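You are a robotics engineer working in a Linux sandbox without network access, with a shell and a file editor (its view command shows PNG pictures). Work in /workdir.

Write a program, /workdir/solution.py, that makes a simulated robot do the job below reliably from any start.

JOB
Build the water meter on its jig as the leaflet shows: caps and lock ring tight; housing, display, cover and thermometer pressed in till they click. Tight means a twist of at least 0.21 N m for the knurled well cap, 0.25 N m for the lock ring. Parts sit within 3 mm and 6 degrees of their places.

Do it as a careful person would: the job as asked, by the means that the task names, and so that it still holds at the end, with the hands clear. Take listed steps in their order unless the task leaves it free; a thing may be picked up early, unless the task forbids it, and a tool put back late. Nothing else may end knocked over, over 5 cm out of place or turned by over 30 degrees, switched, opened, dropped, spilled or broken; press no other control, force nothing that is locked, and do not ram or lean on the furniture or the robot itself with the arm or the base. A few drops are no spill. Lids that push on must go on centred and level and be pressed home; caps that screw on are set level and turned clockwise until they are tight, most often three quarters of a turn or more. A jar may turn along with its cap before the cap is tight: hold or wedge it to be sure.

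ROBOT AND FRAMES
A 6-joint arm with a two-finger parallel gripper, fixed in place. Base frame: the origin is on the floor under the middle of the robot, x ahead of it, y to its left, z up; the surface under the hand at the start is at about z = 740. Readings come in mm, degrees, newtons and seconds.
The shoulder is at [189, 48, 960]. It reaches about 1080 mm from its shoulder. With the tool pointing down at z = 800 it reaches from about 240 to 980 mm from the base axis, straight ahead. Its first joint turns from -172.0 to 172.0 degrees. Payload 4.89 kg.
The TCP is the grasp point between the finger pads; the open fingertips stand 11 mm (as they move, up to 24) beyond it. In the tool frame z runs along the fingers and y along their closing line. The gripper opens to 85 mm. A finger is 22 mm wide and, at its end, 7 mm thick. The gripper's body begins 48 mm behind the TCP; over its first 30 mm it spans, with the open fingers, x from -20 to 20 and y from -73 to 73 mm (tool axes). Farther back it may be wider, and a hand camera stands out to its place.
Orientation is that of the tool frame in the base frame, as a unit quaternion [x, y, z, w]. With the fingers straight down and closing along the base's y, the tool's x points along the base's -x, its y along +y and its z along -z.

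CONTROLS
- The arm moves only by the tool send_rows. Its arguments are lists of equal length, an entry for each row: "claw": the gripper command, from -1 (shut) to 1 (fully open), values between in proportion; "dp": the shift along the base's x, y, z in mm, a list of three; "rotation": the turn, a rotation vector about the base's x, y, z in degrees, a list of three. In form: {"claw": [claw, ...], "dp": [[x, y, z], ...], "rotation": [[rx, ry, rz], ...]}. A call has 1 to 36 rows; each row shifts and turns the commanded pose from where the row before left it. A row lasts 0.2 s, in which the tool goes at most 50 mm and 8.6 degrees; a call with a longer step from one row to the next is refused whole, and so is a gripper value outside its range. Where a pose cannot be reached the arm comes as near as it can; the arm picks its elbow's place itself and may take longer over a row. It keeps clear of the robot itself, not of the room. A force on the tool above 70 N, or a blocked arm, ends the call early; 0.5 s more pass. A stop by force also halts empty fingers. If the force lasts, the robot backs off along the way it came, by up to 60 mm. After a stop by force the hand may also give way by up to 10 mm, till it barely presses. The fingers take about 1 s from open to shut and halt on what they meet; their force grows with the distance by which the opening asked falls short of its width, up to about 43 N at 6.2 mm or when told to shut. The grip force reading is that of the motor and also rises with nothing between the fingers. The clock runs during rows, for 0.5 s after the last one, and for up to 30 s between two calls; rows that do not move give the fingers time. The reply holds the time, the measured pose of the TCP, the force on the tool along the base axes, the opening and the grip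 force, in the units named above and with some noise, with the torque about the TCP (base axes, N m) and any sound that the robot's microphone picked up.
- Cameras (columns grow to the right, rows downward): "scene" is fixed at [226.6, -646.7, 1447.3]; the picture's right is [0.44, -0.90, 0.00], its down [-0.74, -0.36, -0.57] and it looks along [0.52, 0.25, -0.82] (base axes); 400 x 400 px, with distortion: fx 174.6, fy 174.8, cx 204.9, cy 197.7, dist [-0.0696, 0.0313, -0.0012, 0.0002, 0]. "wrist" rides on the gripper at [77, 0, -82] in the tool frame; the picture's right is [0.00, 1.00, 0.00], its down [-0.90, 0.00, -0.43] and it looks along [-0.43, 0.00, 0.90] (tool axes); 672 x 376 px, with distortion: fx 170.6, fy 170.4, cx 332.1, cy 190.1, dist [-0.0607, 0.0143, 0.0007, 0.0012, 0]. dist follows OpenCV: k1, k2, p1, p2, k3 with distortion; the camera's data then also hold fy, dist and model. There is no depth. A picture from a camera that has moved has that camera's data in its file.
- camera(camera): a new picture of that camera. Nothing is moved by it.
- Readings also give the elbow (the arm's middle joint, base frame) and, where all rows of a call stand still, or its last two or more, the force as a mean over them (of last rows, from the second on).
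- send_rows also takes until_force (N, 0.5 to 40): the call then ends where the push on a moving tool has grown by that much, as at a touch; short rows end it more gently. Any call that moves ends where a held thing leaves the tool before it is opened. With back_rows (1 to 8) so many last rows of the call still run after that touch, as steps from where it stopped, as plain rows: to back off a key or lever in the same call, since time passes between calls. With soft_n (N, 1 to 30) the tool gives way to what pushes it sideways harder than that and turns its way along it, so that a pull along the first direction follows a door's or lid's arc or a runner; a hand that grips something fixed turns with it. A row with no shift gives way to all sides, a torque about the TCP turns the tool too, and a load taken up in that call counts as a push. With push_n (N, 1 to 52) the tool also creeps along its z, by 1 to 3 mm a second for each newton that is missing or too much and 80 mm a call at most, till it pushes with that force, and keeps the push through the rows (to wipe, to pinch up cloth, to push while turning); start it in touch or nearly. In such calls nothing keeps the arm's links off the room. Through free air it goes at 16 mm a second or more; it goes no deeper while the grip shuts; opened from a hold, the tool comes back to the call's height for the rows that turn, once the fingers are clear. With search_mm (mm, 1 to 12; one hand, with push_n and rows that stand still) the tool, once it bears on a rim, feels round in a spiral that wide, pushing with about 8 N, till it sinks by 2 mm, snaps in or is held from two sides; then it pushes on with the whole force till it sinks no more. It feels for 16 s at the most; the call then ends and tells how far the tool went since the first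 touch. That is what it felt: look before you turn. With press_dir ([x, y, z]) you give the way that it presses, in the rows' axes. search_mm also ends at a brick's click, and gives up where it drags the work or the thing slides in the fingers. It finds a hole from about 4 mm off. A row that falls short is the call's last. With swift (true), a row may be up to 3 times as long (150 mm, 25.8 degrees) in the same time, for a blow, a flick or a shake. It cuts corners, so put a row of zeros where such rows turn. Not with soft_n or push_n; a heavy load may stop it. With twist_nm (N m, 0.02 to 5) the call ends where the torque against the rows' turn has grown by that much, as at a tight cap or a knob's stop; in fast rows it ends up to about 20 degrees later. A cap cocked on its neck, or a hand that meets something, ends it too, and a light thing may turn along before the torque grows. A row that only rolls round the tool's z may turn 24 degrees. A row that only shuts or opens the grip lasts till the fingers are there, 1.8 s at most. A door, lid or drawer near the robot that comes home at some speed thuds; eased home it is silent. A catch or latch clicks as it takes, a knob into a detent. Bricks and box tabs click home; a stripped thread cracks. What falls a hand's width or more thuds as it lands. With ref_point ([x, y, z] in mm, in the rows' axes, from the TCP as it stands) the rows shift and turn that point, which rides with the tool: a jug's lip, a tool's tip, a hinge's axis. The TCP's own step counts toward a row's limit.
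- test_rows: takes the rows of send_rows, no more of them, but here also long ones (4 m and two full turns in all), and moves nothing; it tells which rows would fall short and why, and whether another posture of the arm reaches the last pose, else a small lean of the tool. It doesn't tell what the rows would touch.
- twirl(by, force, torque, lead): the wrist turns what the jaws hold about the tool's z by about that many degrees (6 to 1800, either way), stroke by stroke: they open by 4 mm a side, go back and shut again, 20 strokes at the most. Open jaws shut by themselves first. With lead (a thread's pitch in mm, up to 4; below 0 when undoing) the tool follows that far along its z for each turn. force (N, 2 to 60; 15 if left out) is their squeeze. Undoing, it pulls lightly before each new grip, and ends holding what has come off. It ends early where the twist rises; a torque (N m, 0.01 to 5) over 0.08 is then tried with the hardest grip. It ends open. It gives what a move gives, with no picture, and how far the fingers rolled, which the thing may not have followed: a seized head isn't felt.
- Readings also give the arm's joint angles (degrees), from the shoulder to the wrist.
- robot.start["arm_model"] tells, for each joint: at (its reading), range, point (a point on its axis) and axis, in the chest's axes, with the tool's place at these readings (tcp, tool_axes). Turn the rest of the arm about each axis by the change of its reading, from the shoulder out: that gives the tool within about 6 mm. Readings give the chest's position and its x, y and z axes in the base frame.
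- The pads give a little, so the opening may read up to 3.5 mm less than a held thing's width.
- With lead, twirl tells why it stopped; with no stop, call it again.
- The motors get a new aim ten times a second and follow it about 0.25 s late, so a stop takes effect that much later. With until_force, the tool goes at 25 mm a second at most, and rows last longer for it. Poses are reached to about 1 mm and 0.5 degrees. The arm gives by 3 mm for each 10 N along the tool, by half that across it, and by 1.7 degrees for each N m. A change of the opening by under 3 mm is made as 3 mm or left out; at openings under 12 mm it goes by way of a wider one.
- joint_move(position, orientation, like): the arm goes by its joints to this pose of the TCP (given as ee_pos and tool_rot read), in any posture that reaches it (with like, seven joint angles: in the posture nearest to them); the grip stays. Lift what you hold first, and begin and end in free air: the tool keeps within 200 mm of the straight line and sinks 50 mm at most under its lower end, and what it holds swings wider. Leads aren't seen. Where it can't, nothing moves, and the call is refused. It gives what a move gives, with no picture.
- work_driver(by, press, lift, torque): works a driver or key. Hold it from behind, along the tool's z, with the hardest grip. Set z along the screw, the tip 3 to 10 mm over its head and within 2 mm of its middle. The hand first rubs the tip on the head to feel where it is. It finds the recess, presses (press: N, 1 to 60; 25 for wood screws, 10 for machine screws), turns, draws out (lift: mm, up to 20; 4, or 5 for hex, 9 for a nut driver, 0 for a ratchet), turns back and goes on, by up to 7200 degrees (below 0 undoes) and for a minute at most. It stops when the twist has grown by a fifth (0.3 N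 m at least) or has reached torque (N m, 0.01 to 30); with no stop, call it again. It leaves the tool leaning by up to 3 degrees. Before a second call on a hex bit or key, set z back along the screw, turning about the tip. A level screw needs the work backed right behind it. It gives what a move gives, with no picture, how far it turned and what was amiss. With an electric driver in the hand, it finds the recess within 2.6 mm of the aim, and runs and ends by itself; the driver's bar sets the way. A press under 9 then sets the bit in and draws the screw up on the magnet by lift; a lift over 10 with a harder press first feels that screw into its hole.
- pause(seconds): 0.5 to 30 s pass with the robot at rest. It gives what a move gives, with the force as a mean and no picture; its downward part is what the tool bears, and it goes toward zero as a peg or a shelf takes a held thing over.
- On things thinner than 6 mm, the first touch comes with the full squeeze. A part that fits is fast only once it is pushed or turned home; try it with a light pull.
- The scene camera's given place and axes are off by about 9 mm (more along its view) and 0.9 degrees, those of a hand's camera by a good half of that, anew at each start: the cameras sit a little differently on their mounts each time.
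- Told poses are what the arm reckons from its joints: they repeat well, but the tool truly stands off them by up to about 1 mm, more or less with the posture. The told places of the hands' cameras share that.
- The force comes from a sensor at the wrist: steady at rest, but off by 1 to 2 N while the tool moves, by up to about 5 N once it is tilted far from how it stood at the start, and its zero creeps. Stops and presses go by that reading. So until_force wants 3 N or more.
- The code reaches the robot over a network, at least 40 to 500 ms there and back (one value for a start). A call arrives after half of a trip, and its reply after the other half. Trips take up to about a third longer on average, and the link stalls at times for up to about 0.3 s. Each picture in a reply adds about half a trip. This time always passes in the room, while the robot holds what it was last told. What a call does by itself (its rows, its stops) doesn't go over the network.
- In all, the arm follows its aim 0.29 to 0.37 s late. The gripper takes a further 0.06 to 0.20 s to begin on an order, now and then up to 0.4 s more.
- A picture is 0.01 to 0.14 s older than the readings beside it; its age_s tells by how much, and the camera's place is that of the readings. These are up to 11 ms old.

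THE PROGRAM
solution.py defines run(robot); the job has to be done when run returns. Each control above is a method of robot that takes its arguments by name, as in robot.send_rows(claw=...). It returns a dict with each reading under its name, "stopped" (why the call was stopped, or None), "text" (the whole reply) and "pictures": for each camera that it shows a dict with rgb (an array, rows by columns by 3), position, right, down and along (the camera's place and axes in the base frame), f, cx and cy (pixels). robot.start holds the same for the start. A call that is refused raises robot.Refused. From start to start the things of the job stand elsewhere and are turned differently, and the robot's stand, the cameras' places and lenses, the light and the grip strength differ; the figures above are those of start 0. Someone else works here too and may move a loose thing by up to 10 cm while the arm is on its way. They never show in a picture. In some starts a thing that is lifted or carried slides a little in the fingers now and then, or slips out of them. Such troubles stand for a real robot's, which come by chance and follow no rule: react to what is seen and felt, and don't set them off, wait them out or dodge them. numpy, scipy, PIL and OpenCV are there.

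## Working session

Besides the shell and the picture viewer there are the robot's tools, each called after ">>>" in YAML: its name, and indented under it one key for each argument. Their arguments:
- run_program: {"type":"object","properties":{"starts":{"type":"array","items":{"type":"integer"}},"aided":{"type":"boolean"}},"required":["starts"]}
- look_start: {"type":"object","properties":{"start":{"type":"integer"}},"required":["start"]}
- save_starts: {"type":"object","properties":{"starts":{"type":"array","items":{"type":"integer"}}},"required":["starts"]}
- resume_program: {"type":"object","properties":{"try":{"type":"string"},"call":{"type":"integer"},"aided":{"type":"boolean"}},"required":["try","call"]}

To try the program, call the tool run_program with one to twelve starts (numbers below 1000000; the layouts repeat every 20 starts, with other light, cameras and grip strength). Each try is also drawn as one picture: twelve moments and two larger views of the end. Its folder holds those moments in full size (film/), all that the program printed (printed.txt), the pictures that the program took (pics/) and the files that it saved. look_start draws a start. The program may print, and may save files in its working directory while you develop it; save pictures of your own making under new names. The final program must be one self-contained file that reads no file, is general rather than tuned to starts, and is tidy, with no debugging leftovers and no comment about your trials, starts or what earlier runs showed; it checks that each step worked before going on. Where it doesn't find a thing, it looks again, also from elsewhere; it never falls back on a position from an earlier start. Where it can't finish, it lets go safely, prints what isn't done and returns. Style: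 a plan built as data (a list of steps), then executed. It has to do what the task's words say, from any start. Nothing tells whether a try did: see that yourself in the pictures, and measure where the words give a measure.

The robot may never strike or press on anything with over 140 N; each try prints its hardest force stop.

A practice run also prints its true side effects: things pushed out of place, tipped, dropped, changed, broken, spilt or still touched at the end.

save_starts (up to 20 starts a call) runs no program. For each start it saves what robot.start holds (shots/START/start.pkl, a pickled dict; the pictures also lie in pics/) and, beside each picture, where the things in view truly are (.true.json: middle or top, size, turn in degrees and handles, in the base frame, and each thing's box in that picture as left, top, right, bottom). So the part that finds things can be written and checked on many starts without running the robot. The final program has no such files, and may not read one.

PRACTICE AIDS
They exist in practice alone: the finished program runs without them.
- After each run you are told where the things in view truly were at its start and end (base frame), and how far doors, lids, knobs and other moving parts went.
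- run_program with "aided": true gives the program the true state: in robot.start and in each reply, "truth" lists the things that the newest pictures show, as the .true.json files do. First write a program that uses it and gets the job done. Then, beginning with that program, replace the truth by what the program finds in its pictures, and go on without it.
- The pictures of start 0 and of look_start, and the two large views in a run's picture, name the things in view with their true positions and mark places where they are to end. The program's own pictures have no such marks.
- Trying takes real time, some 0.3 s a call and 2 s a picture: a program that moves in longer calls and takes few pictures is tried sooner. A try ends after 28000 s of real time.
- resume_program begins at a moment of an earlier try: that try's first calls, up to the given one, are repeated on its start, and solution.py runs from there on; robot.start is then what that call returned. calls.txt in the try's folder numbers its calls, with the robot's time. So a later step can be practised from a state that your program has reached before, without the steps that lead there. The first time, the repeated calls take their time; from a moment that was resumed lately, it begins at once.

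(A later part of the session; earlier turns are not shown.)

```bash
cd /workdir/dev; cat src/a_geometry.py src/b_models.py
```

```text
"""Builds the water meter on its jig, step by step as the leaflet shows.

Every thing is a model of a few cylinders and boxes. The models are fitted to the edges in
the wrist camera's pictures, which gives the camera's true mount, the place of each part, how
it lies in the fingers and whether it sits. Units are mm, degrees and newtons.
"""
from contextlib import suppress
from dataclasses import dataclass, field
from functools import cached_property, lru_cache
from itertools import islice, product
from typing import NamedTuple

import cv2
import numpy as np
from scipy.ndimage import maximum_filter
from scipy.spatial.transform import Rotation

X, Y, Z = np.eye(3)
COMPASS = np.array([(np.cos(a), np.sin(a), 0) for a in np.radians(range(0, 360, 30))])
BENCH_Z = 740.0
BENCH_HALF = (540, 320)
TALLEST = 62                # no loose part is taller
WORKING_DEPTH = 190         # the hand stays this far behind the bench's middle at most, clear of the wall


class Trouble(Exception):
    """A step did not work out."""


class OutOfReach(Trouble):
    """The arm cannot take a pose."""


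class Lost(Trouble):
    """A part is not to be found."""


# ---------------------------------------------------------------- poses and shapes

def unit(v):
    return v / (np.linalg.norm(v, axis=-1, keepdims=True) + 1e-12)


def wrap(angle, period=360):
    return (angle + period / 2) % period - period / 2


def heading(v):
    return np.degrees(np.arctan2(v[1], v[0]))


def turn(vector):
    return Rotation.from_rotvec(vector, degrees=True).as_matrix()


def turn_of(matrix):
    return Rotation.from_matrix(matrix).as_rotvec(degrees=True)


def angle_between(a, b):
    return np.degrees(np.arccos(np.clip(unit(a) @ unit(b), -1, 1)))


class Pose:
    """A place p and an orientation R; calling it maps points into the parent frame."""

    def __init__(self, p=(0, 0, 0), R=None, yaw=0):
        self.p = np.array(p, float)
        self.R = turn(Z * yaw) if R is None else R

    def __call__(self, points):
        return np.asarray(points) @ self.R.T + self.p

    def __matmul__(self, other):
        return Pose(self(other.p), self.R @ other.R)

    def __sub__(self, shift):
        return Pose(self.p - shift, self.R)

    def __add__(self, shift):
        return Pose(self.p + shift, self.R)

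    @cached_property
    def inverse(self):
        return Pose(-self.p @ self.R, self.R.T)

    @property
    def yaw(self):
        return heading(self.R[:, 0])

    @property
    def tilt(self):
        return angle_between(self.R[:, 2], Z)

    def turned(self, vector, about):
        return Pose(about + turn(vector) @ (self.p - about), turn(vector) @ self.R)


class Solid(NamedTuple):
    """An upright cylinder (half = radius) or box (half = half sides), perhaps hollow.

    Paints name the colours of its top and its side. `edges` tells which of its edges show
    well: t(op), b(ottom), s(ides), the h(ole's rim) and its rim u(nderneath).
    """
    half: tuple
    z: tuple
    top: str = ""
    side: str = ""
    edges: str = "tbsh"
    hole: tuple = ()
    at: tuple = (0, 0)


@lru_cache(maxsize=None)
def loop(half, step):
    """Points round a circle or rectangle, with their outward normals."""
    if len(half) == 1:
        a = np.linspace(0, 2 * np.pi, max(12, int(2 * np.pi * half[0] / step)), endpoint=False)
        normals = np.c_[np.cos(a), np.sin(a), 0 * a]
        return normals * half[0], normals
    points, normals = [], []
    for k, sign in product((0, 1), (-1, 1)):
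        for s in spaced(-half[1 - k], half[1 - k], step):
            normals.append(sign * (X, Y)[k])
            points.append(normals[-1] * half[k] + s * (Y, X)[k])
    return np.array(points), np.array(normals)


def spaced(low, high, step):
    count = max(1, round((high - low) / step))
    return low + (np.arange(count) + 0.5) * (high - low) / count


def beyond(half, xy):
    """How far points lie outside a circle or rectangle."""
    return np.linalg.norm(xy, axis=-1) - half[0] if len(half) == 1 else (np.abs(xy) - half).max(-1)


def inside(half, xy):
    return beyond(half, xy) < 0


def slab(start, way, low, high):
    way = np.where(np.abs(way) < 1e-9, 1e-9, way)
    a, b = (low - start) / way, (high - start) / way
    return np.minimum(a, b), np.maximum(a, b)


def passage(half, start, way):
    """Where rays enter and leave an endless upright cylinder or box."""
    if len(half) == 2:
        enter, leave = slab(start, way, -np.array(half), np.array(half))
        return enter.max(1), leave.min(1)
    a, b = (way * way).sum(1) + 1e-12, (start * way).sum(1)
    root = np.sqrt(np.maximum(b * b - a * ((start * start).sum(1) - half[0] ** 2), 0))
    return (-b - root) / a, (-b + root) / a


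def hidden(solids, points, eye):
    """Which points the solids hide from the eye."""
    way = unit(eye - points)
    result = np.zeros(len(points), bool)
    for solid in solids:
        start = points[:, :2] - solid.at
        enter, leave = passage(solid.half, start, way[:, :2])
        low, high = slab(points[:, 2], way[:, 2], *solid.z)
        enter, leave = np.maximum(np.maximum(enter, low), 0), np.minimum(leave, high)
        depth = leave - enter
        if solid.hole:
            hole_in, hole_out = passage(solid.hole, start, way[:, :2])
            depth -= np.maximum(np.minimum(leave, hole_out) - np.maximum(enter, hole_in), 0)
        result |= depth > 0.3
    return result


def outline(solids, eye, step):
    """Points on the edges that the eye sees, with the edges' directions."""
    points, ways = [], []
    for solid in solids:
        middle = np.array([*solid.at, 0])
        for key, half, z in (("t", solid.half, solid.z[1]), ("b", solid.half, solid.z[0]),
                             ("h", solid.hole, solid.z[1]), ("u", solid.hole, solid.z[0])):
            if half and key in solid.edges:
                rim, normals = loop(half, step)
                points.append(rim + middle + Z * z)
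                ways.append(normals[:, (1, 0, 2)] * (-1, 1, 0))
        if "s" not in solid.edges:
            continue
        if len(solid.half) == 2:
            feet = np.array(list(product((-1, 1), (-1, 1), (0,)))) * (*solid.half, 0)
        else:
            to_eye = (eye - middle)[:2]
            spread = np.arccos(min(1, solid.half[0] / (np.linalg.norm(to_eye) + 1e-9)))
            a = np.arctan2(to_eye[1], to_eye[0]) + np.array([-spread, spread])
            feet = np.c_[np.cos(a), np.sin(a), 0 * a] * solid.half[0]
        steep = np.linalg.norm(unit(eye - middle)[:2])
        if steep > 0.2:
            for z in spaced(*solid.z, step / steep):
                points.append(feet + middle + Z * z)
                ways.append(np.tile(Z, (len(feet), 1)))
    points, ways = np.vstack(points), np.vstack(ways)
    seen = ~hidden(solids, points, eye)
    return points[seen], ways[seen]


@lru_cache(maxsize=None)
def skin(solids, step):
    """Points on the tops, sides and painted undersides of solids, with their normals and paints."""
    points, normals, paints = [], [], []
    for solid in solids:
        middle = np.array([*solid.at, 0])
        rim, outward = loop(solid.half, step)
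        for z in spaced(*solid.z, step):
            points.append(rim + middle + Z * z)
            normals.append(outward)
            paints += [solid.side] * len(rim)
        faces = [(solid.z[1], Z, solid.top)] + [(solid.z[0], -Z, solid.side)] * bool(solid.side)
        for inset, (z, normal, paint) in product(spaced(0, min(solid.half) - min(solid.hole or (0,)), step), faces):
            ring = loop(tuple(h - inset for h in solid.half), step)[0]
            points.append(ring + middle + Z * z)
            normals.append(np.tile(normal, (len(ring), 1)))
            paints += [paint] * len(ring)
    return np.vstack(points), np.vstack(normals), np.array(paints)


def distance(solids, points):
    """About how far each point lies outside the solids (negative within)."""
    result = np.full(points.shape[:-1], np.inf)
    for solid in solids:
        xy = points[..., :2] - solid.at
        sideways = np.maximum(beyond(solid.half, xy), -beyond(solid.hole, xy) if solid.hole else -np.inf)
        upward = np.maximum(solid.z[0] - points[..., 2], points[..., 2] - solid.z[1])
        result = np.minimum(result, np.maximum(sideways, upward))
    return result

# ---------------------------------------------------------------- the things

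class Hold(NamedTuple):
    """Where the pads can take a part: how high over its foot, and how wide it is there.

    They close along the part's y, unless `turn` turns the hand away from that.
    """
    level: float
    width: float
    turn: tuple = (0, 0, 0)


ALONG_X, ENDWISE = (0, 0, -90), (90, 0, 0)
ON_SIDE, ON_END, UPSIDE_DOWN = (0, 90, 0), (90, 0, 0), (180, 0, 0)


@dataclass(frozen=True)
class Kind:
    """A kind of thing: its solids (origin under its middle), the first being its telltale top."""
    name: str
    solids: tuple
    holds: tuple = ()           # the best first
    period: int = 0             # turn after which its shape is the same; 0 for a round thing
    marks: tuple = ()           # spots on its top that its print leaves brighter than their opposites
    slots: float = 0            # the height of dark slots round its wall, if they alone tell its ends apart
    stand: Solid = None         # what its tray has for it to stand on
    topples: tuple = (ON_SIDE, UPSIDE_DOWN)     # turns into the other ways in which it can rest
    stands: bool = True         # whether it stays upright on its foot

    @cached_property
    def height(self):
        return max(s.z[1] for s in self.solids)

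    @cached_property
    def radius(self):
        return max(np.linalg.norm(s.half) + np.linalg.norm(s.at) for s in self.solids)

    @cached_property
    def filled(self):
        """Its solids without their holes, and without those that only stand for vanes or pins."""
        return [solid._replace(hole=()) for solid in self.solids if solid.edges]

    @cached_property
    def core(self):
        """Points a little under its surface."""
        points, normals, _ = skin(self.solids, 3)
        points = points - 2 * normals
        return points[distance(self.solids, points) < 0.1]

    @cached_property
    def bulk(self):
        """Its painted solids, but for the small ones."""
        sizes = {s: np.prod(s.half * 2) ** (1 / len(s.half)) * (s.z[1] - s.z[0]) for s in self.solids if s.side}
        return [solid for solid, size in sizes.items() if size > 0.35 * max(sizes.values())]

    @cached_property
    def spacing(self):
        """The distance between the points at which its edges are looked for."""
        return max(1.5, self.radius / 25)

    @cached_property
    def extent(self):
        """About how many of these points a picture shows if nothing is in the way."""
        return len(outline(self.solids, np.array([40, 70, 120]), self.spacing)[0])

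    @cached_property
    def yaws(self):
        """The turns in which to look for it."""
        return np.arange(0, self.period or 1, 5)

    @cached_property
    def end_for_end(self):
        return Pose(Z * self.height, turn(UPSIDE_DOWN))

    def points(self, step=1.2):
        return skin(self.solids, step)[0]

    def reversals(self, pose):
        """The pose turned end for end, if the part can stand on its head and then looks different."""
        return [pose @ self.end_for_end] if UPSIDE_DOWN in self.topples and not self.slots else []

    def resting(self, topple):
        """Its pose on level ground after that turn, with its middle over the origin."""
        pose = Pose(R=turn(topple))
        return pose - (*pose(Z * self.height / 2)[:2], pose(self.points())[:, 2].min())


def both(solid):
    return solid, solid._replace(at=tuple(-np.array(solid.at)))


JIG = Kind("meter body jig", (
    Solid((104.3, 49.5), (0, 13.8), "light", edges="t"),
    Solid((24.3,), (14, 62.3), "brass", "brass", "th", (21,)), Solid((21,), (14, 34), edges=""),
    *both(Solid((11,), (40, 52), edges="h", hole=(8.3,), at=(56, 0))),
    Solid((7.9,), (40, 56.2), edges="th", hole=(3.8,), at=(81, 0)),
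    *both(Solid((4.7, 19.7), (14, 44.3), edges="t", at=(33, 0))),
    *both(Solid((13, 13), (14, 42), "brass", "brass", "", at=(56, 0))),
    *both(Solid((35, 12), (18, 40), "brass", edges="", at=(68, 0))),
), period=360)
WHITE_TRAY = Kind("head parts tray", (
    Solid((135, 130), (0, 11), edges="t", hole=(132, 127)),
    Solid((132, 127), (0, 4), "light", edges="")), period=180)
DARK_TRAY = Kind("wet parts tray", (
    Solid((135, 130), (0, 11), edges="t", hole=(132, 127)),
    Solid((132, 127), (0, 4), "dark", edges="")), period=180)
HOLDER = Kind("thermometer holder", (Solid((7,), (0, 13), "grey", "grey", hole=(3.5,)),), topples=())
LEAFLET = Kind("leaflet", (Solid((217, 150), (-3, 0), "light", edges="t", at=(0, 150)),), period=360)
LEAFLET_LEAN = 63

STRAINER = Kind("mesh strainer", (Solid((7.5,), (0, 37.5), "pale", "steel"),),
                (Hold(32, 14.7), Hold(25, 14.7), Hold(15, 14.7), Hold(19, 37.5, ENDWISE)), topples=(ON_SIDE,))
CARTRIDGE = Kind("non-return cartridge", (
    Solid((7.4,), (26.5, 37.7), "blue", "blue"), Solid((7.4,), (0, 26.5), "", "grey", "bs"),
    Solid((7.7,), (9.2, 11.8), "", "dark", "tb")), STRAINER.holds)
CAP = Kind("knurled well cap", (
    Solid((15.1,), (0, 22.4), "brass", "brass"), Solid((15,), (0, 1), edges="u", hole=(12.85,))),
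    (Hold(12, 30.6), Hold(17, 30.6), Hold(11.2, 22.4, ENDWISE), Hold(4, 30.6)))
CHAMBER = Kind("measuring chamber", (
    Solid((19.4,), (0, 38), "light", "grey", "tbsh", (16.3,)), Solid((16.4,), (0, 4), edges="")),
    (Hold(34.5, 38.4), Hold(22, 38.4), Hold(19, 38, ENDWISE)), slots=11)
IMPELLER = Kind("impeller", (
    Solid((5.9,), (0, 44.3), "orange", "orange", "ts"), Solid((3.5,), (44.3, 53.5), "orange", "orange", "ts"),
    Solid((15,), (0, 20), edges="")), (Hold(39, 12), Hold(34, 12)), topples=((0, 105, 0),))
SEAL = Kind("bowl seal", (Solid((24.9,), (0, 5), "green", "green", hole=(20,)),), (Hold(5, 49.6),),
            stand=Solid((24,), (-10, 0)), topples=())
MAGNET = Kind("drive magnet", (Solid((9,), (0, 9), "dark", "dark", "tbshu", (4.6,)),),
              (Hold(5.5, 17.2), Hold(4.5, 17.2)), topples=(ON_SIDE,))
BELL = Kind("sealing bell", (
    Solid((13.3,), (12.5, 30.5), "grey", "grey", "tbs"), Solid((22,), (5, 12.5), "grey", "grey", "ts"),
    Solid((25,), (0, 5), "grey", "grey")),
    (Hold(19, 26.9), Hold(25, 26.9), Hold(2.5, 50)), topples=((0, 111, 0), UPSIDE_DOWN))
LOCK_RING = Kind("lock ring", (
    Solid((29.3,), (0, 24), "brass", "brass", hole=(22.5,)), Solid((29,), (0, 1), edges="u", hole=(26,))),
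    (Hold(14, 58.4), Hold(20, 58.4), Hold(12, 24, ENDWISE)))
SHIELD = Kind("shield ring", (Solid((16.7,), (0, 12.3), "grey", "grey", "tbshu", (14.5,)),),
              (Hold(6, 33.4), Hold(10, 33.4)), topples=(ON_SIDE,))
HOUSING = Kind("head housing", (
    Solid((29, 39), (0, 16.2), "blue", "blue", hole=(26.5, 36.5)),
    Solid((26.5, 36.5), (0, 4), edges="h", hole=(17.5,)),
    *both(Solid((9.6,), (4, 15.5), "blue", edges="th", hole=(7.75,), at=(0, 27.5))),
    *both(Solid((3.3,), (4, 31), "", "blue", "s", at=(21.5, 0))),
    *both(Solid((1.8,), (31, 38), edges="", at=(21.5, 0)))),
    (Hold(6, 58, ALONG_X), Hold(12, 58, ALONG_X), Hold(12, 78)), 180, topples=(ON_SIDE, ON_END, (151, 0, 0)))
CELL = Kind("lithium cell", (
    Solid((7.15,), (21.8, 23.2), "purple", "purple", "t", (2.6,)), Solid((7.15,), (16.1, 21.8), "", "grey", "bs"),
    Solid((7.15,), (1, 16.1), "", "purple", "bs"), Solid((2.6,), (0, 25), edges="")),
    (Hold(18.5, 14.3), Hold(21.5, 14.3), Hold(15, 14.3), Hold(9, 14.3), Hold(12, 24.5, ENDWISE)))
BOARD = Kind("meter circuit board", (
    Solid((25.4, 34), (0, 2), "red", "red", "tb"),
    Solid((16, 8.7), (2, 11), "dark", "dark", hole=(13.5, 5.9))),
    (Hold(8.5, 16.8), Hold(1, 50.8, ALONG_X), Hold(1, 68)), 180, stand=Solid((25, 34), (-14, 0)),
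    topples=((72, 0, 0), UPSIDE_DOWN))
DISPLAY = Kind("display block", (
    Solid((22, 15), (9, 17), "pale", "grey"), Solid((13, 5.5), (0, 9), "", "dark", "b"),
    Solid((18.8, 11), (17, 17.01), edges="t")),
    (Hold(10, 29.9), Hold(14, 29.9), Hold(13, 44, ALONG_X), Hold(10, 44, ALONG_X), Hold(2, 11)),
    180, ((4.4, -1), (4.4, 0), (4.4, 1), (-9.7, 1.3)), topples=((37, 0, 0), ON_END, UPSIDE_DOWN))
COVER = Kind("head cover", (
    Solid((29, 39), (38, 40), "dark", "dark", "thu", (19.7, 12.8)), Solid((19.7, 12.8), (38.5, 39.5), edges=""),
    Solid((29, 39), (0, 38), "", "dark", "bs", (26.5, 36.5))),
    (Hold(18, 58, ALONG_X), Hold(29, 58, ALONG_X), Hold(24, 78)),
    180, ((-12, 26), (-6, 26), (0, 26), (6, 26), (12, 26)), topples=(ON_SIDE, ON_END, UPSIDE_DOWN))
THERMOMETER = Kind("plug-in thermometer", (
    Solid((7,), (18.8, 37.5), "yellow", "yellow"), Solid((7,), (16, 18.8), "", "dark", "bs"),
    Solid((7,), (12.5, 16), "", "yellow", "bs"), Solid((2.7,), (0, 12.5), "", "grey", "s")),
    (Hold(28, 14), Hold(32, 14), Hold(23, 14), Hold(17, 14), Hold(5, 5.4), Hold(18.75, 37.5, ENDWISE)),
    stands=False)


def tip_depth(width):
    """How far the fingertips stand beyond the TCP; the linkage swings them out as they shut."""
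    return 24.5 - 57 + np.sqrt(57 ** 2 - (width / 2 - 5.5) ** 2)


def hand_solids(width):
    """The gripper and its camera in the tool frame, whose z runs along the fingers."""
    tip, gap = tip_depth(width), width / 2
    return (*both(Solid((11, 3.5), (tip - 38, tip), at=(0, gap + 3.5))),
            *both(Solid((11, 7), (tip - 38, tip - 17), at=(0, gap + 7))),
            *both(Solid((19, 15), (tip - 75, tip - 38), at=(0, gap + 14))),
            Solid((20, gap + 31), (-80, -48)),
            Solid((47,), (-230, -70)),
            Solid((25, 50), (-112, -68), at=(77, 0)))


@lru_cache(maxsize=None)
def hand_points(width):
    solids = hand_solids(width)
    tips = [(x, side * (width / 2 + y), tip_depth(width)) for x, side, y in product((-11, 11), (-1, 1), (0, 7))]
    return np.vstack([tips, skin(solids[:2], 2.5)[0], skin(solids[2:], 6)[0]])
```

```bash
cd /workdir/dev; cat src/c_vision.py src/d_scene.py
```

```text
# ---------------------------------------------------------------- pictures

# Colour names as ranges of hue (degrees), saturation and brightness.
PAINTS = {
    "brass": ((15, 60), (0.2, 1), (0.1, 1)), "orange": ((0, 28), (0.55, 1), (0.25, 1)),
    "red": ((-25, 12), (0.3, 1), (0.2, 1)), "yellow": ((35, 68), (0.45, 1), (0.25, 1)),
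    "green": ((105, 165), (0.3, 1), (0.15, 1)), "blue": ((215, 242), (0.42, 1), (0.1, 1)),
    "purple": ((250, 332), (0.2, 1), (0.05, 1)), "pale": ((0, 360), (0, 0.3), (0.38, 1)),
    "light": ((0, 360), (0, 0.25), (0.4, 1)), "grey": ((0, 360), (0, 0.33), (0.12, 1)),
    "steel": ((0, 360), (0, 0.33), (0.12, 1)), "dark": ((0, 360), (0, 1), (0, 0.4)),
    "mat": ((190, 230), (0.27, 1), (0.15, 1)),
}


class Slack(NamedTuple):
    """How far a fit may plausibly shift and turn a pose, along its frame's axes."""
    shift: tuple
    turn: tuple
    axes: np.ndarray = np.eye(3)


STANDING = Slack((5, 5, 0), (0, 0, 10))
LOOSE = Slack((5, 5, 3), (15, 15, 15))


class Camera:
    """The correction to a camera's told pose, shared by all its pictures."""

    def __init__(self):
        self.mount = Pose()


class View:
    """One picture, with the hand's pose and opening if the fingers show in it."""

    def __init__(self, picture, camera, hand=None, width=85):
        axes = np.array([picture["right"], picture["down"], picture["along"]], float).T
        self.told = Pose(picture["position"], Rotation.from_matrix(axes).as_matrix())
        self.focal = np.array([picture["f"], picture.get("fy", picture["f"])])
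        self.centre = np.array([picture["cx"], picture["cy"]])
        self.dist = picture.get("dist", np.zeros(5))
        self.camera, self.hand, self.width = camera, hand, width
        self.rgb = cv2.GaussianBlur(np.asarray(picture["rgb"], np.float32) / 255, (0, 0), 0.6)
        self.paints = {}

    @property
    def pose(self):
        return self.told @ self.camera.mount

    def project(self, points):
        q = self.pose.inverse(points)
        xy = q[..., :2] / np.maximum(q[..., 2:], 1e-3)
        x, y = xy[..., 0], xy[..., 1]
        r2 = x * x + y * y
        k1, k2, p1, p2, k3 = self.dist
        radial = 1 + r2 * (k1 + r2 * (k2 + r2 * k3))
        bent = np.stack([x * radial + 2 * p1 * x * y + p2 * (r2 + 2 * x * x),
                         y * radial + 2 * p2 * x * y + p1 * (r2 + 2 * y * y)], -1)
        return np.where(r2[..., None] < 6, bent * self.focal + self.centre, -99)

    def sample(self, image, pixels, how=cv2.INTER_LINEAR):
        pixels = np.asarray(pixels, np.float32)
        if pixels.ndim == 2:
            return self.sample(image, pixels[:, None], how)[:, 0]
        values = cv2.remap(image, pixels, None, how)
        return values / np.float32(255) if values.dtype == np.uint8 else values

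    @cached_property
    def clear(self):
        """A mask of where the picture shows the room: not on the hand, nor along the border."""
        mask = np.zeros(self.rgb.shape[:2], np.uint8)
        mask[3:-3, 3:-3] = 255
        for solid in hand_solids(self.width)[:-2] if self.hand else ():
            pixels = self.project(self.hand(skin((solid,), 4)[0]))
            if (pixels[:, 0] > -99).any():
                hull = cv2.convexHull(pixels[pixels[:, 0] > -99].astype(np.int32))
                cv2.fillPoly(mask, [hull], 0)
                cv2.polylines(mask, [hull], True, 0, 6)
        return mask

    @cached_property
    def grain(self):
        """The usual difference between neighbouring pixels."""
        return 0.004 + np.median(np.linalg.norm(np.diff(self.rgb[:200], axis=1), axis=2))

    def shows(self, points):
        return self.sample(self.clear, self.project(points)) > 0.99

    def paint(self, name):
        """A mask of how well each pixel has the named colour."""
        if name not in self.paints:
            hue, saturation, value = cv2.split(cv2.cvtColor(self.rgb, cv2.COLOR_RGB2HSV))
            hues, saturations, values = PAINTS[name]
            misses = [(np.abs(wrap(hue - np.mean(hues))) - (hues[1] - hues[0]) / 2) / 10,
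                      (saturations[0] - saturation) / 0.1, (saturation - saturations[1]) / 0.1,
                      (values[0] - value) / 0.1, (value - values[1]) / 0.1]
            self.paints[name] = np.uint8(255 * np.clip(1 - np.max(misses, 0), 0, 1))
        return self.paints[name]

    def edges(self, kind, pose, span, cover=()):
        """Looks up to `span` pixels to both sides of the model's edges for the picture's.

        Gives the edge points, each one's movement in the picture per mm, the offset of the edge
        found, and how distinct that is. `cover` lists (solids, pose) that may be in front.
        """
        points, ways = outline(kind.solids, pose.inverse(self.pose.p), kind.spacing)
        points, ways = pose(points), ways @ pose.R.T
        seen = self.shows(points) if len(points) else np.zeros(0, bool)
        for solids, place in cover:
            seen &= ~hidden(solids, place.inverse(points), place.inverse(self.pose.p))
        points, ways = points[seen], ways[seen]
        if not len(points):
            return points, points, np.zeros(0), np.zeros(0)
        pixels = self.project(points)
        slopes = self.project(points[:, None] + 0.1 * np.eye(3)) - pixels[:, None]
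        along = unit(np.einsum("nk,nkj->nj", ways, slopes))
        across = along[:, ::-1] * (-1, 1)
        stops = np.arange(-span - 1, span + 1.01, 0.5)
        lines = pixels[:, None] + stops[:, None] * across[:, None]
        left, middle, right = (self.sample(self.rgb, lines + s * along[:, None], cv2.INTER_CUBIC)
                               for s in (-1, 0, 1))
        profile = (left + 2 * middle + right) / 4
        rise = np.linalg.norm(profile[:, 2:] - profile[:, :-2], axis=2)
        drift = np.linalg.norm(right - left, axis=2)[:, 2:-2] / 2
        before, peak, after = rise[:, :-2], rise[:, 1:-1], rise[:, 2:]
        offsets = stops[2:-2] + 0.25 * (before - after) / np.minimum(before - 2 * peak + after, -1e-9)
        quality = np.maximum(peak ** 2 - drift ** 2, 0) / (peak ** 2 + drift ** 2 + (2.5 * self.grain) ** 2)
        quality *= (peak >= before) & (peak >= after)
        merit = quality * peak ** 0.3 * np.exp(-0.5 * (stops[2:-2] / span) ** 2)
        best = np.arange(len(points)), merit.argmax(1)
        return (points, 10 * np.einsum("nkj,nj->nk", slopes, across),
                np.clip(offsets[best], -span - 1, span + 1), quality[best])

    def colour_match(self, kind, pose, cover=()):
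        """For the model's painted points in sight, how well the picture has their colour."""
        points, normals, paints = skin(kind.solids, max(2, round(kind.radius / 6)))
        eye = pose.inverse(self.pose.p)
        facing = (unit(eye - points) * normals).sum(1)
        seen = (paints != "") & (facing > 0.25) & ~hidden(kind.solids, points + 0.2 * normals, eye)
        seen &= (paints != "steel") | (normals @ pose.R[2] > 0.5)       # steel flanks mirror the ground
        points = pose(points)
        seen &= self.shows(points)
        for solids, place in cover:
            seen &= ~hidden(solids, place.inverse(points), place.inverse(self.pose.p))
        return np.concatenate([self.sample(self.paint(name), self.project(points[seen & (paints == name)]))
                               for name in set(paints[seen])] + [np.zeros(0)])


# ---------------------------------------------------------------- fitting models

def robust_solve(jacobian, offsets, quality, sigma, drift, softness):
    """The step that best meets the offsets, given a prior that `drift` is within `sigma`."""
    prior = 1 / np.maximum(sigma, 1e-4) ** 2
    step = np.zeros(len(prior))
    for _ in range(5):
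        weight = 3 * quality / (1 + ((offsets - jacobian @ step) / softness) ** 2)
        step = np.linalg.solve((jacobian.T * weight) @ jacobian + np.diag(prior),
                               jacobian.T @ (weight * offsets) - prior * drift)
    return step


def twist_rows(points, slopes, about, axes):
    return np.c_[slopes @ axes, np.radians(np.cross(points - about, slopes)) @ axes]


def fit(kind, pose, views, slack, spans=(3, 2, 1.5, 1), cover=()):
    """Moves a pose until the model's edges lie on those of the pictures."""
    drift = np.zeros(6)
    for span in spans:
        points, slopes, offsets, quality = map(
            np.concatenate, zip(*(view.edges(kind, pose, span, cover) for view in views)))
        middle = pose(Z * kind.height / 2)
        step = robust_solve(twist_rows(points, slopes, middle, slack.axes), offsets, quality,
                            np.r_[slack.shift, slack.turn], drift, span / 3)
        pose = pose.turned(slack.axes @ step[3:], middle) + slack.axes @ step[:3]
        drift += step
    return pose


def agreement(kind, pose, views, cover=()):
    """For each edge point, how well (0 to 1) the pictures bear out this pose by edges and colours.

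    All count for less if the edges of one direction are missing, as on a mere stripe of its colour.
    """
    _, slopes, offsets, quality = map(np.concatenate, zip(*(v.edges(kind, pose, 1.5, cover) for v in views)))
    colours = np.concatenate([view.colour_match(kind, pose, cover) for view in views])
    if len(offsets) < 10 or len(colours) < 3:
        return np.zeros(1)
    marks = quality * np.exp(-0.5 * (offsets / 0.7) ** 2) + 1e-6
    facing = (unit(slopes) @ COMPASS.T) ** 4
    weakest = np.min((marks @ facing + 3 * marks.mean()) / (facing.sum(0) + 3))
    return marks * colours.mean() * min(1, 1.25 * weakest / marks.mean())


def match(kind, pose, views, cover=()):
    return agreement(kind, pose, views, cover).mean()


def calibrate(camera, things, views, spans):
    """Fits the camera's mount together with the poses of things that stand on the bench."""
    sigma = np.r_[8, 8, 8, 0.8, 0.8, 0.8, np.tile((9, 9, 0, 0, 0, 9), len(things))]
    drift = np.r_[camera.mount.p, turn_of(camera.mount.R), np.zeros(6 * len(things))]
    for span in spans:
        rows = []
        for (k, thing), view in product(enumerate(things), views):
            points, slopes, offsets, quality = view.edges(thing.kind, thing.pose, span)
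            jacobian = np.zeros((len(points), len(sigma)))
            jacobian[:, :6] = -twist_rows(points, slopes, view.pose.p, view.pose.R)
            jacobian[:, 6 * k + 6:6 * k + 12] = twist_rows(points, slopes, thing.pose.p, np.eye(3))
            rows.append((jacobian, offsets, quality))
        step = robust_solve(*map(np.concatenate, zip(*rows)), sigma, drift, span / 3)
        drift += step
        camera.mount = camera.mount @ Pose(step[:3], turn(step[3:6]))
        for thing, change in zip(things, step[6:].reshape(-1, 6)):
            thing.pose = thing.pose.turned(change[3:], thing.pose.p) + change[:3]


def level_grid(frame, half, step):
    xs, ys = (np.arange(-h, h + step / 2, step) for h in half)
    return frame(np.dstack([*np.meshgrid(xs, ys), np.zeros((len(ys), len(xs)))]))


def face_kernels(solid, yaw, step):
    """Correlation kernels for a solid's top: its rim's directions (doubled angles) and its face."""
    reach = int(np.linalg.norm(solid.half) / step) + 2
    xy = level_grid(Pose(yaw=-yaw), (reach * step,) * 2, step)[..., :2]
    face = inside(solid.half, xy) & ~(inside(solid.hole, xy) if solid.hole else False)
    rim = np.zeros(face.shape, complex)
    for half in filter(None, (solid.half, solid.hole if "h" in solid.edges else ())):
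        points, normals = (a @ turn(Z * yaw).T for a in loop(half, step / 2))
        columns, rows = np.round(points[:, :2] / step + reach).astype(int).T
        np.add.at(rim, (rows, columns), (normals[:, 0] + 1j * normals[:, 1]) ** 2)
    rim /= np.abs(rim).sum()
    return [k.astype(np.float32) for k in (rim.real, rim.imag, face / face.sum())]


def propose(solid, views, frame, half, yaws, count, step=1.5):
    """The likeliest poses, within `half` of a level frame, for a solid's top to be seen at."""
    grid = level_grid(frame + Z * solid.z[1], half, step)
    grid = grid[:len(grid) // 6 * 6, :grid.shape[1] // 6 * 6]
    layers, total = np.zeros((3, *grid.shape[:2]), np.float32), 1e-9
    coarse = cv2.resize(grid, None, fx=1 / 6, fy=1 / 6)
    for view in views:
        pixels, to_eye = view.project(coarse), view.pose.p - coarse
        weight = (100 * unit(to_eye)[..., 2] / np.linalg.norm(to_eye, axis=2)) ** 3
        weight *= cv2.erode(1.0 * (pixels[..., 0] != -99), np.ones((3, 3)))
        pixels, weight = (cv2.resize(a.astype(np.float32), None, fx=6, fy=6) for a in (pixels, weight))
        weight *= cv2.erode(view.sample(view.clear, pixels), np.ones((3, 3)))
        flat = view.sample(view.rgb, pixels)
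        gx, gy = (cv2.Sobel(flat, cv2.CV_32F, *d) / 8 for d in ((1, 0), (0, 1)))
        xx, yy, xy = (cv2.transform(a, np.ones((1, 3))) for a in (gx * gx, gy * gy, gx * gy))
        power = xx + yy + float(2 * view.grain) ** 2
        layers += weight * np.array([(xx - yy) / power, 2 * xy / power, view.sample(view.paint(solid.top), pixels)])
        total += weight
    layers /= total
    best, best_yaw = np.zeros((2, *grid.shape[:2]), np.float32)
    for yaw in yaws:
        a, b, colour = (cv2.filter2D(layer, -1, kernel, borderType=cv2.BORDER_CONSTANT)
                        for layer, kernel in zip(layers, face_kernels(solid, yaw, step)))
        score = colour * (0.2 + a + b)
        best_yaw[score > best] = yaw
        best = np.maximum(best, score)
    peaks = np.argwhere((best == maximum_filter(best, 7)) & (best > 0.05))
    peaks = peaks[np.argsort(-best[tuple(peaks.T)])[:count]]
    return [Pose(grid[i, j] - Z * solid.z[1], yaw=frame.yaw + best_yaw[i, j]) for i, j in peaks]



# ---------------------------------------------------------------- the scene

# Matches that settle where a thing is from afar and from near, and that do if nothing is better.
SURE, GOOD, FAIR = 0.5, 0.38, 0.22


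@dataclass(eq=False)
class Thing:
    kind: Kind
    pose: Pose = None           # None while it is lost or in the hand
    seated: bool = False
    lost_at: list = field(default_factory=list)     # where it was each time that it had to be looked for anew

    @property
    def middle(self):
        return self.pose(Z * self.kind.height / 2)

    def lose(self):
        self.lost_at.append(self.middle)
        self.pose = None

    def losses_near(self, place):
        return sum(np.linalg.norm(place - other) < 15 for other in self.lost_at)


class Find(NamedTuple):
    score: float
    kind: Kind
    pose: Pose
    extent: int = 1             # how many edge points the score rests on

    @property
    def middle(self):
        return self.pose(Z * self.kind.height / 2)

    @property
    def weight(self):
        """Between rival poses, the one that explains more edges has the advantage."""
        return self.score * self.extent ** (1 / 3)

    def doubted(self, share):
        return self._replace(score=self.score * share)


def best_of(finds):
    return max(finds, key=lambda find: find.score)
< truncated lines 316-384 >
...)])


def slot_contrast(kind, pose, views):
    """Positive where the slots in a part's wall lie as this pose has them, negative where reversed."""
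    rim, normals = loop(kind.solids[0].half, 1)
    total = 0
    for view, (sign, z) in product(views, ((1, kind.slots), (-1, kind.height - kind.slots))):
        facing = normals @ unit(pose.inverse(view.pose.p) - Z * kind.height / 2) > 0.3
        brightness = view.sample(view.rgb, view.project(pose(rim + Z * z))).mean(1)
        total += sign * np.abs(brightness - np.roll(brightness, 1))[facing].sum()
    return total


def right_end_up(find, views):
    turned = find.kind.slots and slot_contrast(find.kind, find.pose, views) < 0
    return find._replace(pose=find.pose @ find.kind.end_for_end) if turned else find


def slid(find):
    """Poses next to that of a lying part: shifted along and across it, and turned on the ground."""
    kind, pose = find.kind, find.pose
    along, side = (turn(Z * heading(pose.R[:, 2])) @ way for way in (X, Y))
    shifts = (3 * along, max(6, kind.radius / 4) * along, max(5, kind.radius / 4) * side)
    return [*(pose + sign * shift for shift, sign in product(shifts, (1, -1))),
            *(pose.turned(Z * angle, find.middle) for angle in (-45, -15, 15, 45, -90, 90, 180)),
            pose.turned(Z * 180, pose(Z * np.mean(kind.bulk[0].z)))]


def tipped(find):
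    """Poses next to that of a part: tipped to each side, higher or lower, and end for end."""
    return [*(find.pose.turned(12 * way, find.middle) for way in (X, -X, Y, -Y)),
            *(find.pose + Z * rise for rise in (-4, 4)), *find.kind.reversals(find.pose)]


def find_on_mat(views, frame, half, step, yaws, patches):
    """Where, near a level frame, weighted patches (weight, half sizes, middle) best match the blue mat."""
    grid = level_grid(frame, half, step)
    mat = np.max([view.sample(view.paint("mat") & view.clear, view.project(grid)) for view in views], 0)
    reach, finds = step * np.ceil(max(np.hypot(*size) for _, size, _ in patches) / step), []
    for yaw in yaws:
        xy = level_grid(Pose(yaw=-yaw), (reach, reach), step)[..., :2]
        kernel = np.float32(sum(weight * inside(size, xy - middle) for weight, size, middle in patches))
        scores = cv2.filter2D(mat, -1, kernel / kernel.clip(0).sum())
        finds.append(Find(scores.max(), None, Pose(grid.reshape(-1, 3)[scores.argmax()], yaw=frame.yaw + yaw)))
    return best_of(finds)


def find_bench(views):
    """A level frame in the middle of the blue mat, with y pointing away from the robot."""
    patches = [(weight, np.add(BENCH_HALF, more), 0) for more, weight in ((0, 1), (-120, -0.6), (60, -0.3))]
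    bench = find_on_mat(views, Pose((600, -200, BENCH_Z)), (1000, 1100), 10, range(0, 180, 3), patches).pose
    return bench if bench.R[:, 1] @ bench.p > 0 else bench @ Pose(yaw=180)


def find_leaflet(views, jig):
    """The mat shows before its foot and to both sides, but not behind it."""
    width = LEAFLET.solids[0].half[0]
    patches = (1, (width + 16, 15), 0), (-2, (width, 7.5), (0, 7.5))
    score, _, foot, _ = find_on_mat(views, jig @ Pose(Y * 140), (620, 110), 2, range(-14, 15), patches)
    return Find(score, LEAFLET, foot @ Pose(R=turn(X * LEAFLET_LEAN)))


def find_tray(kind, views, frame):
    top = kind.solids[0]._replace(top=kind.solids[1].top, hole=())
    return best_fit(kind, propose(top, views, frame, (270, 230), np.arange(-30, 31, 2), 3, 3), views)


def find_jig(views, bench):
    seeds = propose(JIG.solids[0], views, bench, (260, 260), np.arange(-24, 25, 4), 5, 3)
    return best_fit(JIG, seeds, views, Slack((9, 9, 0), (0, 0, 5)))


class Scene:
    """What is known to be on the bench."""

    def __init__(self, bench):
        self.bench = bench
        self.jig = Thing(JIG, bench @ Pose((0, -60, 0)), seated=True)
        self.trays, self.leaflet = [Thing(WHITE_TRAY), Thing(DARK_TRAY)], Thing(LEAFLET)
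        self.stands, self.parts = [], []

    @property
    def frame(self):
        return Pose((*self.jig.pose.p[:2], BENCH_Z), self.jig.pose.R)

    def relief(self, without=None):
        things = (self.jig, self.leaflet, *self.trays, *self.stands, *self.parts)
        return relief_of(self.bench, tuple((thing.kind, thing.pose) for thing in things
                                           if thing.pose and thing is not without))

    def ground(self, points):
        """The height of the tray, the jig's plate or the bench under points."""
        floors = [(tray.kind.solids[1], tray.pose) for tray in self.trays] + [(JIG.solids[0], self.jig.pose)]
        return BENCH_Z + sum(floor.z[1] * inside(floor.half, pose.inverse(points)[..., :2]) for floor, pose in floors)

    def neighbours(self, point, without=None):
        return [thing for thing in (self.jig, *self.stands, *self.parts) if thing.pose
                and thing is not without and np.linalg.norm(thing.middle - point) < thing.kind.radius + 70]

    def cover(self, point, without=None):
        """The things that may hide something at a point."""
        return [(thing.kind.solids, thing.pose) for thing in self.neighbours(point, without)]

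    def shift(self, base, pose):
        """Gives the jig or a tray a new pose, and takes along what stands on it."""
        for thing in (*self.stands, *self.parts):
            if thing.pose and inside(base.kind.solids[0].half, base.pose.inverse(thing.pose.p)[:2]):
                thing.pose = pose @ base.pose.inverse @ thing.pose
        base.pose = pose

    def sight_jig(self, views):
        cover = [(part.kind.solids, part.pose) for part in self.neighbours(self.jig.middle, self.jig)]
        return fit(JIG, self.jig.pose, views, Slack((4, 4, 0), (0, 0, 2)), (7, 5, 3, 2, 1.5, 1), cover)

    def find_furniture(self, views):
        """Looks for the trays and the leaflet. Tells whether it found them."""
        finds = [find_tray(tray.kind, views, self.frame @ Pose((300 * side, -60, 0)))
                 for tray, side in zip(self.trays, (1, -1))]
        leaflet = find_leaflet(views, self.frame)
        if min(find.score for find in (*finds, leaflet)) < FAIR / 2:
            return False
        self.leaflet.pose = leaflet.pose
        for tray, find in zip(self.trays, finds):
            self.shift(tray, find.pose)
        return True

    def is_free(self, kind, pose):
        """Whether a thing could be there: on the bench, not behind the leaflet and not cutting into another."""
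        x, y, _ = self.bench.inverse(pose.p)
        if not inside(np.subtract(BENCH_HALF, 12), (x, y)) or y > WORKING_DEPTH:
            return False
        along, _, before = self.leaflet.pose.inverse(pose.p)
        if abs(along) < LEAFLET.solids[0].half[0] - 20 and before < 3:
            return False
        core = pose(kind.core)
        gaps = [distance(other.kind.solids if other.seated else other.kind.filled, other.pose.inverse(core))
                for other in self.neighbours(pose.p)]
        return all(np.mean(gap < -0.5) < 0.03 for gap in (core[:, 2] - self.ground(core), *gaps))

    def judged(self, kind, pose, views, slack, without=None):
        """A pose fitted to the pictures nearest to it, with its match.

        Unless it is that of a known part (`without`), it is doubted where little of it shows.
        """
        views = nearest_views(views, pose(Z * kind.height / 2))
        if not views:
            return Find(0, kind, pose)
        cover = self.cover(pose.p, without)
        pose = fit(kind, pose, views, slack, cover=cover)
        if kind.marks and pose.tilt < 60 and print_contrast(kind, pose, views) < -0.015:
            pose = pose @ Pose(yaw=180)
        marks = agreement(kind, pose, views, cover)
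        sightings = len(marks) / kind.extent if without is None else len(views) + 1 / 3
        return Find(marks.mean() * min(1, 0.4 + 0.3 * sightings), kind, pose, len(marks))

    def free_poses(self, kind, poses, count):
        return islice((pose for pose in poses if self.is_free(kind, pose)), count)

    def trials(self, kind, poses, views, count):
        """Finds from the first few poses that are free, and from the first that would lean on something."""
        for pose in self.free_poses(kind, poses, count):
            yield self.judged(kind, pose, views, STANDING)
        relief = self.relief()
        rests = (relief.settled(kind, pose) for pose in poses[:12] if relief.is_ledge(pose(kind.points(3))))
        for pose in self.free_poses(kind, rests, count // 2):
            if pose.p[2] < BENCH_Z + TALLEST:
                yield self.judged(kind, pose, views, LOOSE).doubted(0.85)

    def grounded(self, pose):
        return pose + Z * (self.ground(pose.p) - pose.p[2])

    def upright_finds(self, kind, views, frame, half):
        for stand in {0, -kind.stand.z[0] if kind.stand else 0}:
            seeds = propose(kind.solids[0], views, frame + Z * (stand or 3), half, kind.yaws, 40)
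            for find in self.trials(kind, seeds if stand else list(map(self.grounded, seeds)), views, 6):
                yield find
                if FAIR / 2 < find.score < (1 if kind.period else SURE):
                    leaning = self.judged(kind, find.pose, views, LOOSE)
                    if leaning.pose.tilt > 3:
                        yield leaning.doubted(0.92 if kind.period and find.pose.tilt < 1 else 0.75)

    def toppled_finds(self, kind, views, frame, half):
        for topple, solid in product(kind.topples, kind.bulk):
            resting = kind.resting(topple)
            points = resting(skin((solid,), 1.2)[0])
            low, high = points.min(0), points.max(0)
            middle, is_round = (low + high) / 2, topple == UPSIDE_DOWN and not kind.period
            widest = high[2] if is_round or kind.period and topple[0] % 90 == 0 else middle[2]
            shadow = Solid(tuple((high - low)[:2 - is_round] / 2), (0, widest), solid.side)
            seeds = propose(shadow, views, frame + 3 * Z, half, np.arange(0, 1 if is_round else 180, 10), 30)
            poses = [self.grounded(seed) @ Pose(yaw=yaw) @ (resting - middle * (1, 1, 0))
                     for seed, yaw in product(seeds, (0, 180)[:2 - is_round])]
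            yield from (find.doubted(0.9) for find in self.trials(kind, poses, views, 4 if is_round else 10))

    def perched_finds(self, kind, views, frame, half):
        """Upright or askew on top of the jig and what is built on it."""
        top = max(thing.pose.p[2] + thing.kind.height for thing in (self.jig, *self.parts) if thing.pose)
        for rise in np.arange(20, top - BENCH_Z + 6, 7):
            for seed in propose(kind.solids[0], views, frame + Z * rise, half, kind.yaws, 2):
                find = self.judged(kind, seed, views, LOOSE)
                if find.score > FAIR / 2:
                    yield self.judged(kind, find.pose, views, LOOSE).doubted(0.85)

    def improved(self, find, views, neighbours, slack, without=None):
        """Fits a part anew from neighbouring poses, for as long as that helps."""
        find = self.judged(find.kind, find.pose, views, slack, without)
        for _ in range(4):
            better = weightiest(self.judged(find.kind, pose, views, slack, without) for pose in neighbours(find))
            if better.weight < 1.02 * find.weight:
                break
            find = better
        return find

    def or_leaning(self, find, views, without=None):
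        """The find, or the same part leaning on something if the pictures clearly prefer that."""
        if find.score < FAIR / 3:
            return find
        leaning = self.improved(find, views, tipped, LOOSE, without)
        angle = angle_between(leaning.pose.R[:, 2], find.pose.R[:, 2])
        return weightiest([find, leaning.doubted(0.85)]) if angle > 3 or leaning.score > 1.5 * find.score else find

    def best_apart(self, finds):
        """Of the finds that are possible, the weightiest at each spot; the best of these first."""
        finds = [find for find in finds if self.is_free(find.kind, find.pose)]
        return sorted((find for find in finds if find is weightiest(
            rival for rival in finds if np.linalg.norm(rival.middle - find.middle) < 13)), key=lambda f: -f.score)

    def inspect(self, kind, place, views):
        """How the part lies at each spot near that place where close pictures may show one."""
        frame, half = Pose((*place[:2], BENCH_Z), self.frame.R), (36 + kind.radius,) * 2
        finds = list(self.upright_finds(kind, views, frame, half)) if kind.stands else []
        if distance(JIG.solids[1:], self.jig.pose.inverse(np.r_[place[:2], BENCH_Z + 30])) < 45:
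            finds += self.perched_finds(kind, views, frame, half)
        toppled = sorted(self.toppled_finds(kind, views, frame, half), key=lambda find: -find.score)
        finds += [self.improved(find, views, slid, STANDING).doubted(0.9) for find in toppled[:4]]
        for find in finds[:] if UPSIDE_DOWN in kind.topples else ():
            if find.score > FAIR and abs(find.pose.R[2, 2]) > 0.98:
                spot = self.grounded(Pose(find.middle, yaw=find.pose.yaw))
                poses = [spot @ kind.end_for_end] + [spot] * kind.stands
                finds += [self.judged(kind, pose, views, STANDING) for pose in poses]
        finds += [self.or_leaning(find, views) for find in self.best_apart(finds)[:2]]
        return [right_end_up(find, views) for find in self.best_apart(dict.fromkeys(finds))]

    def lost(self, kind):
        return [thing for thing in self.parts if thing.kind is kind and not thing.pose]

    def lost_kinds(self):
        return list(dict.fromkeys(thing.kind for thing in self.parts if not thing.pose))

    def trust(self, find):
        """A find's score, but less at a place where its kind has been lost again and again."""
        losses = sum(part.losses_near(find.middle) for part in self.lost(find.kind))
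        return find.score * 0.8 ** max(0, losses - 1)

    def assign(self, finds, least):
        """Gives the best finds to lost parts of their kinds."""
        for find in sorted(finds, key=self.trust, reverse=True):
            _, kind, pose, _ = find
            if self.trust(find) > least and self.lost(kind) and self.is_free(kind, pose):
                self.lost(kind)[0].pose = pose
                if kind.stand and abs(pose.p[2] + kind.stand.z[0] - BENCH_Z) < 2:
                    self.stands.append(Thing(Kind("stand", (kind.stand,)), pose))

    def leads(self, finds, count):
        """The places of the best few finds that lie apart and are not taken."""
        leads = []
        for find in sorted(finds, key=self.trust, reverse=True):
            promising = find.score > max([FAIR] + [self.trust(lead) for lead in leads]) / 3
            apart = all(np.linalg.norm(find.middle - lead.middle) > 25 for lead in leads)
            if promising and apart and self.is_free(find.kind, find.pose):
                leads.append(find)
        return [lead.middle for lead in leads[:count]]
```

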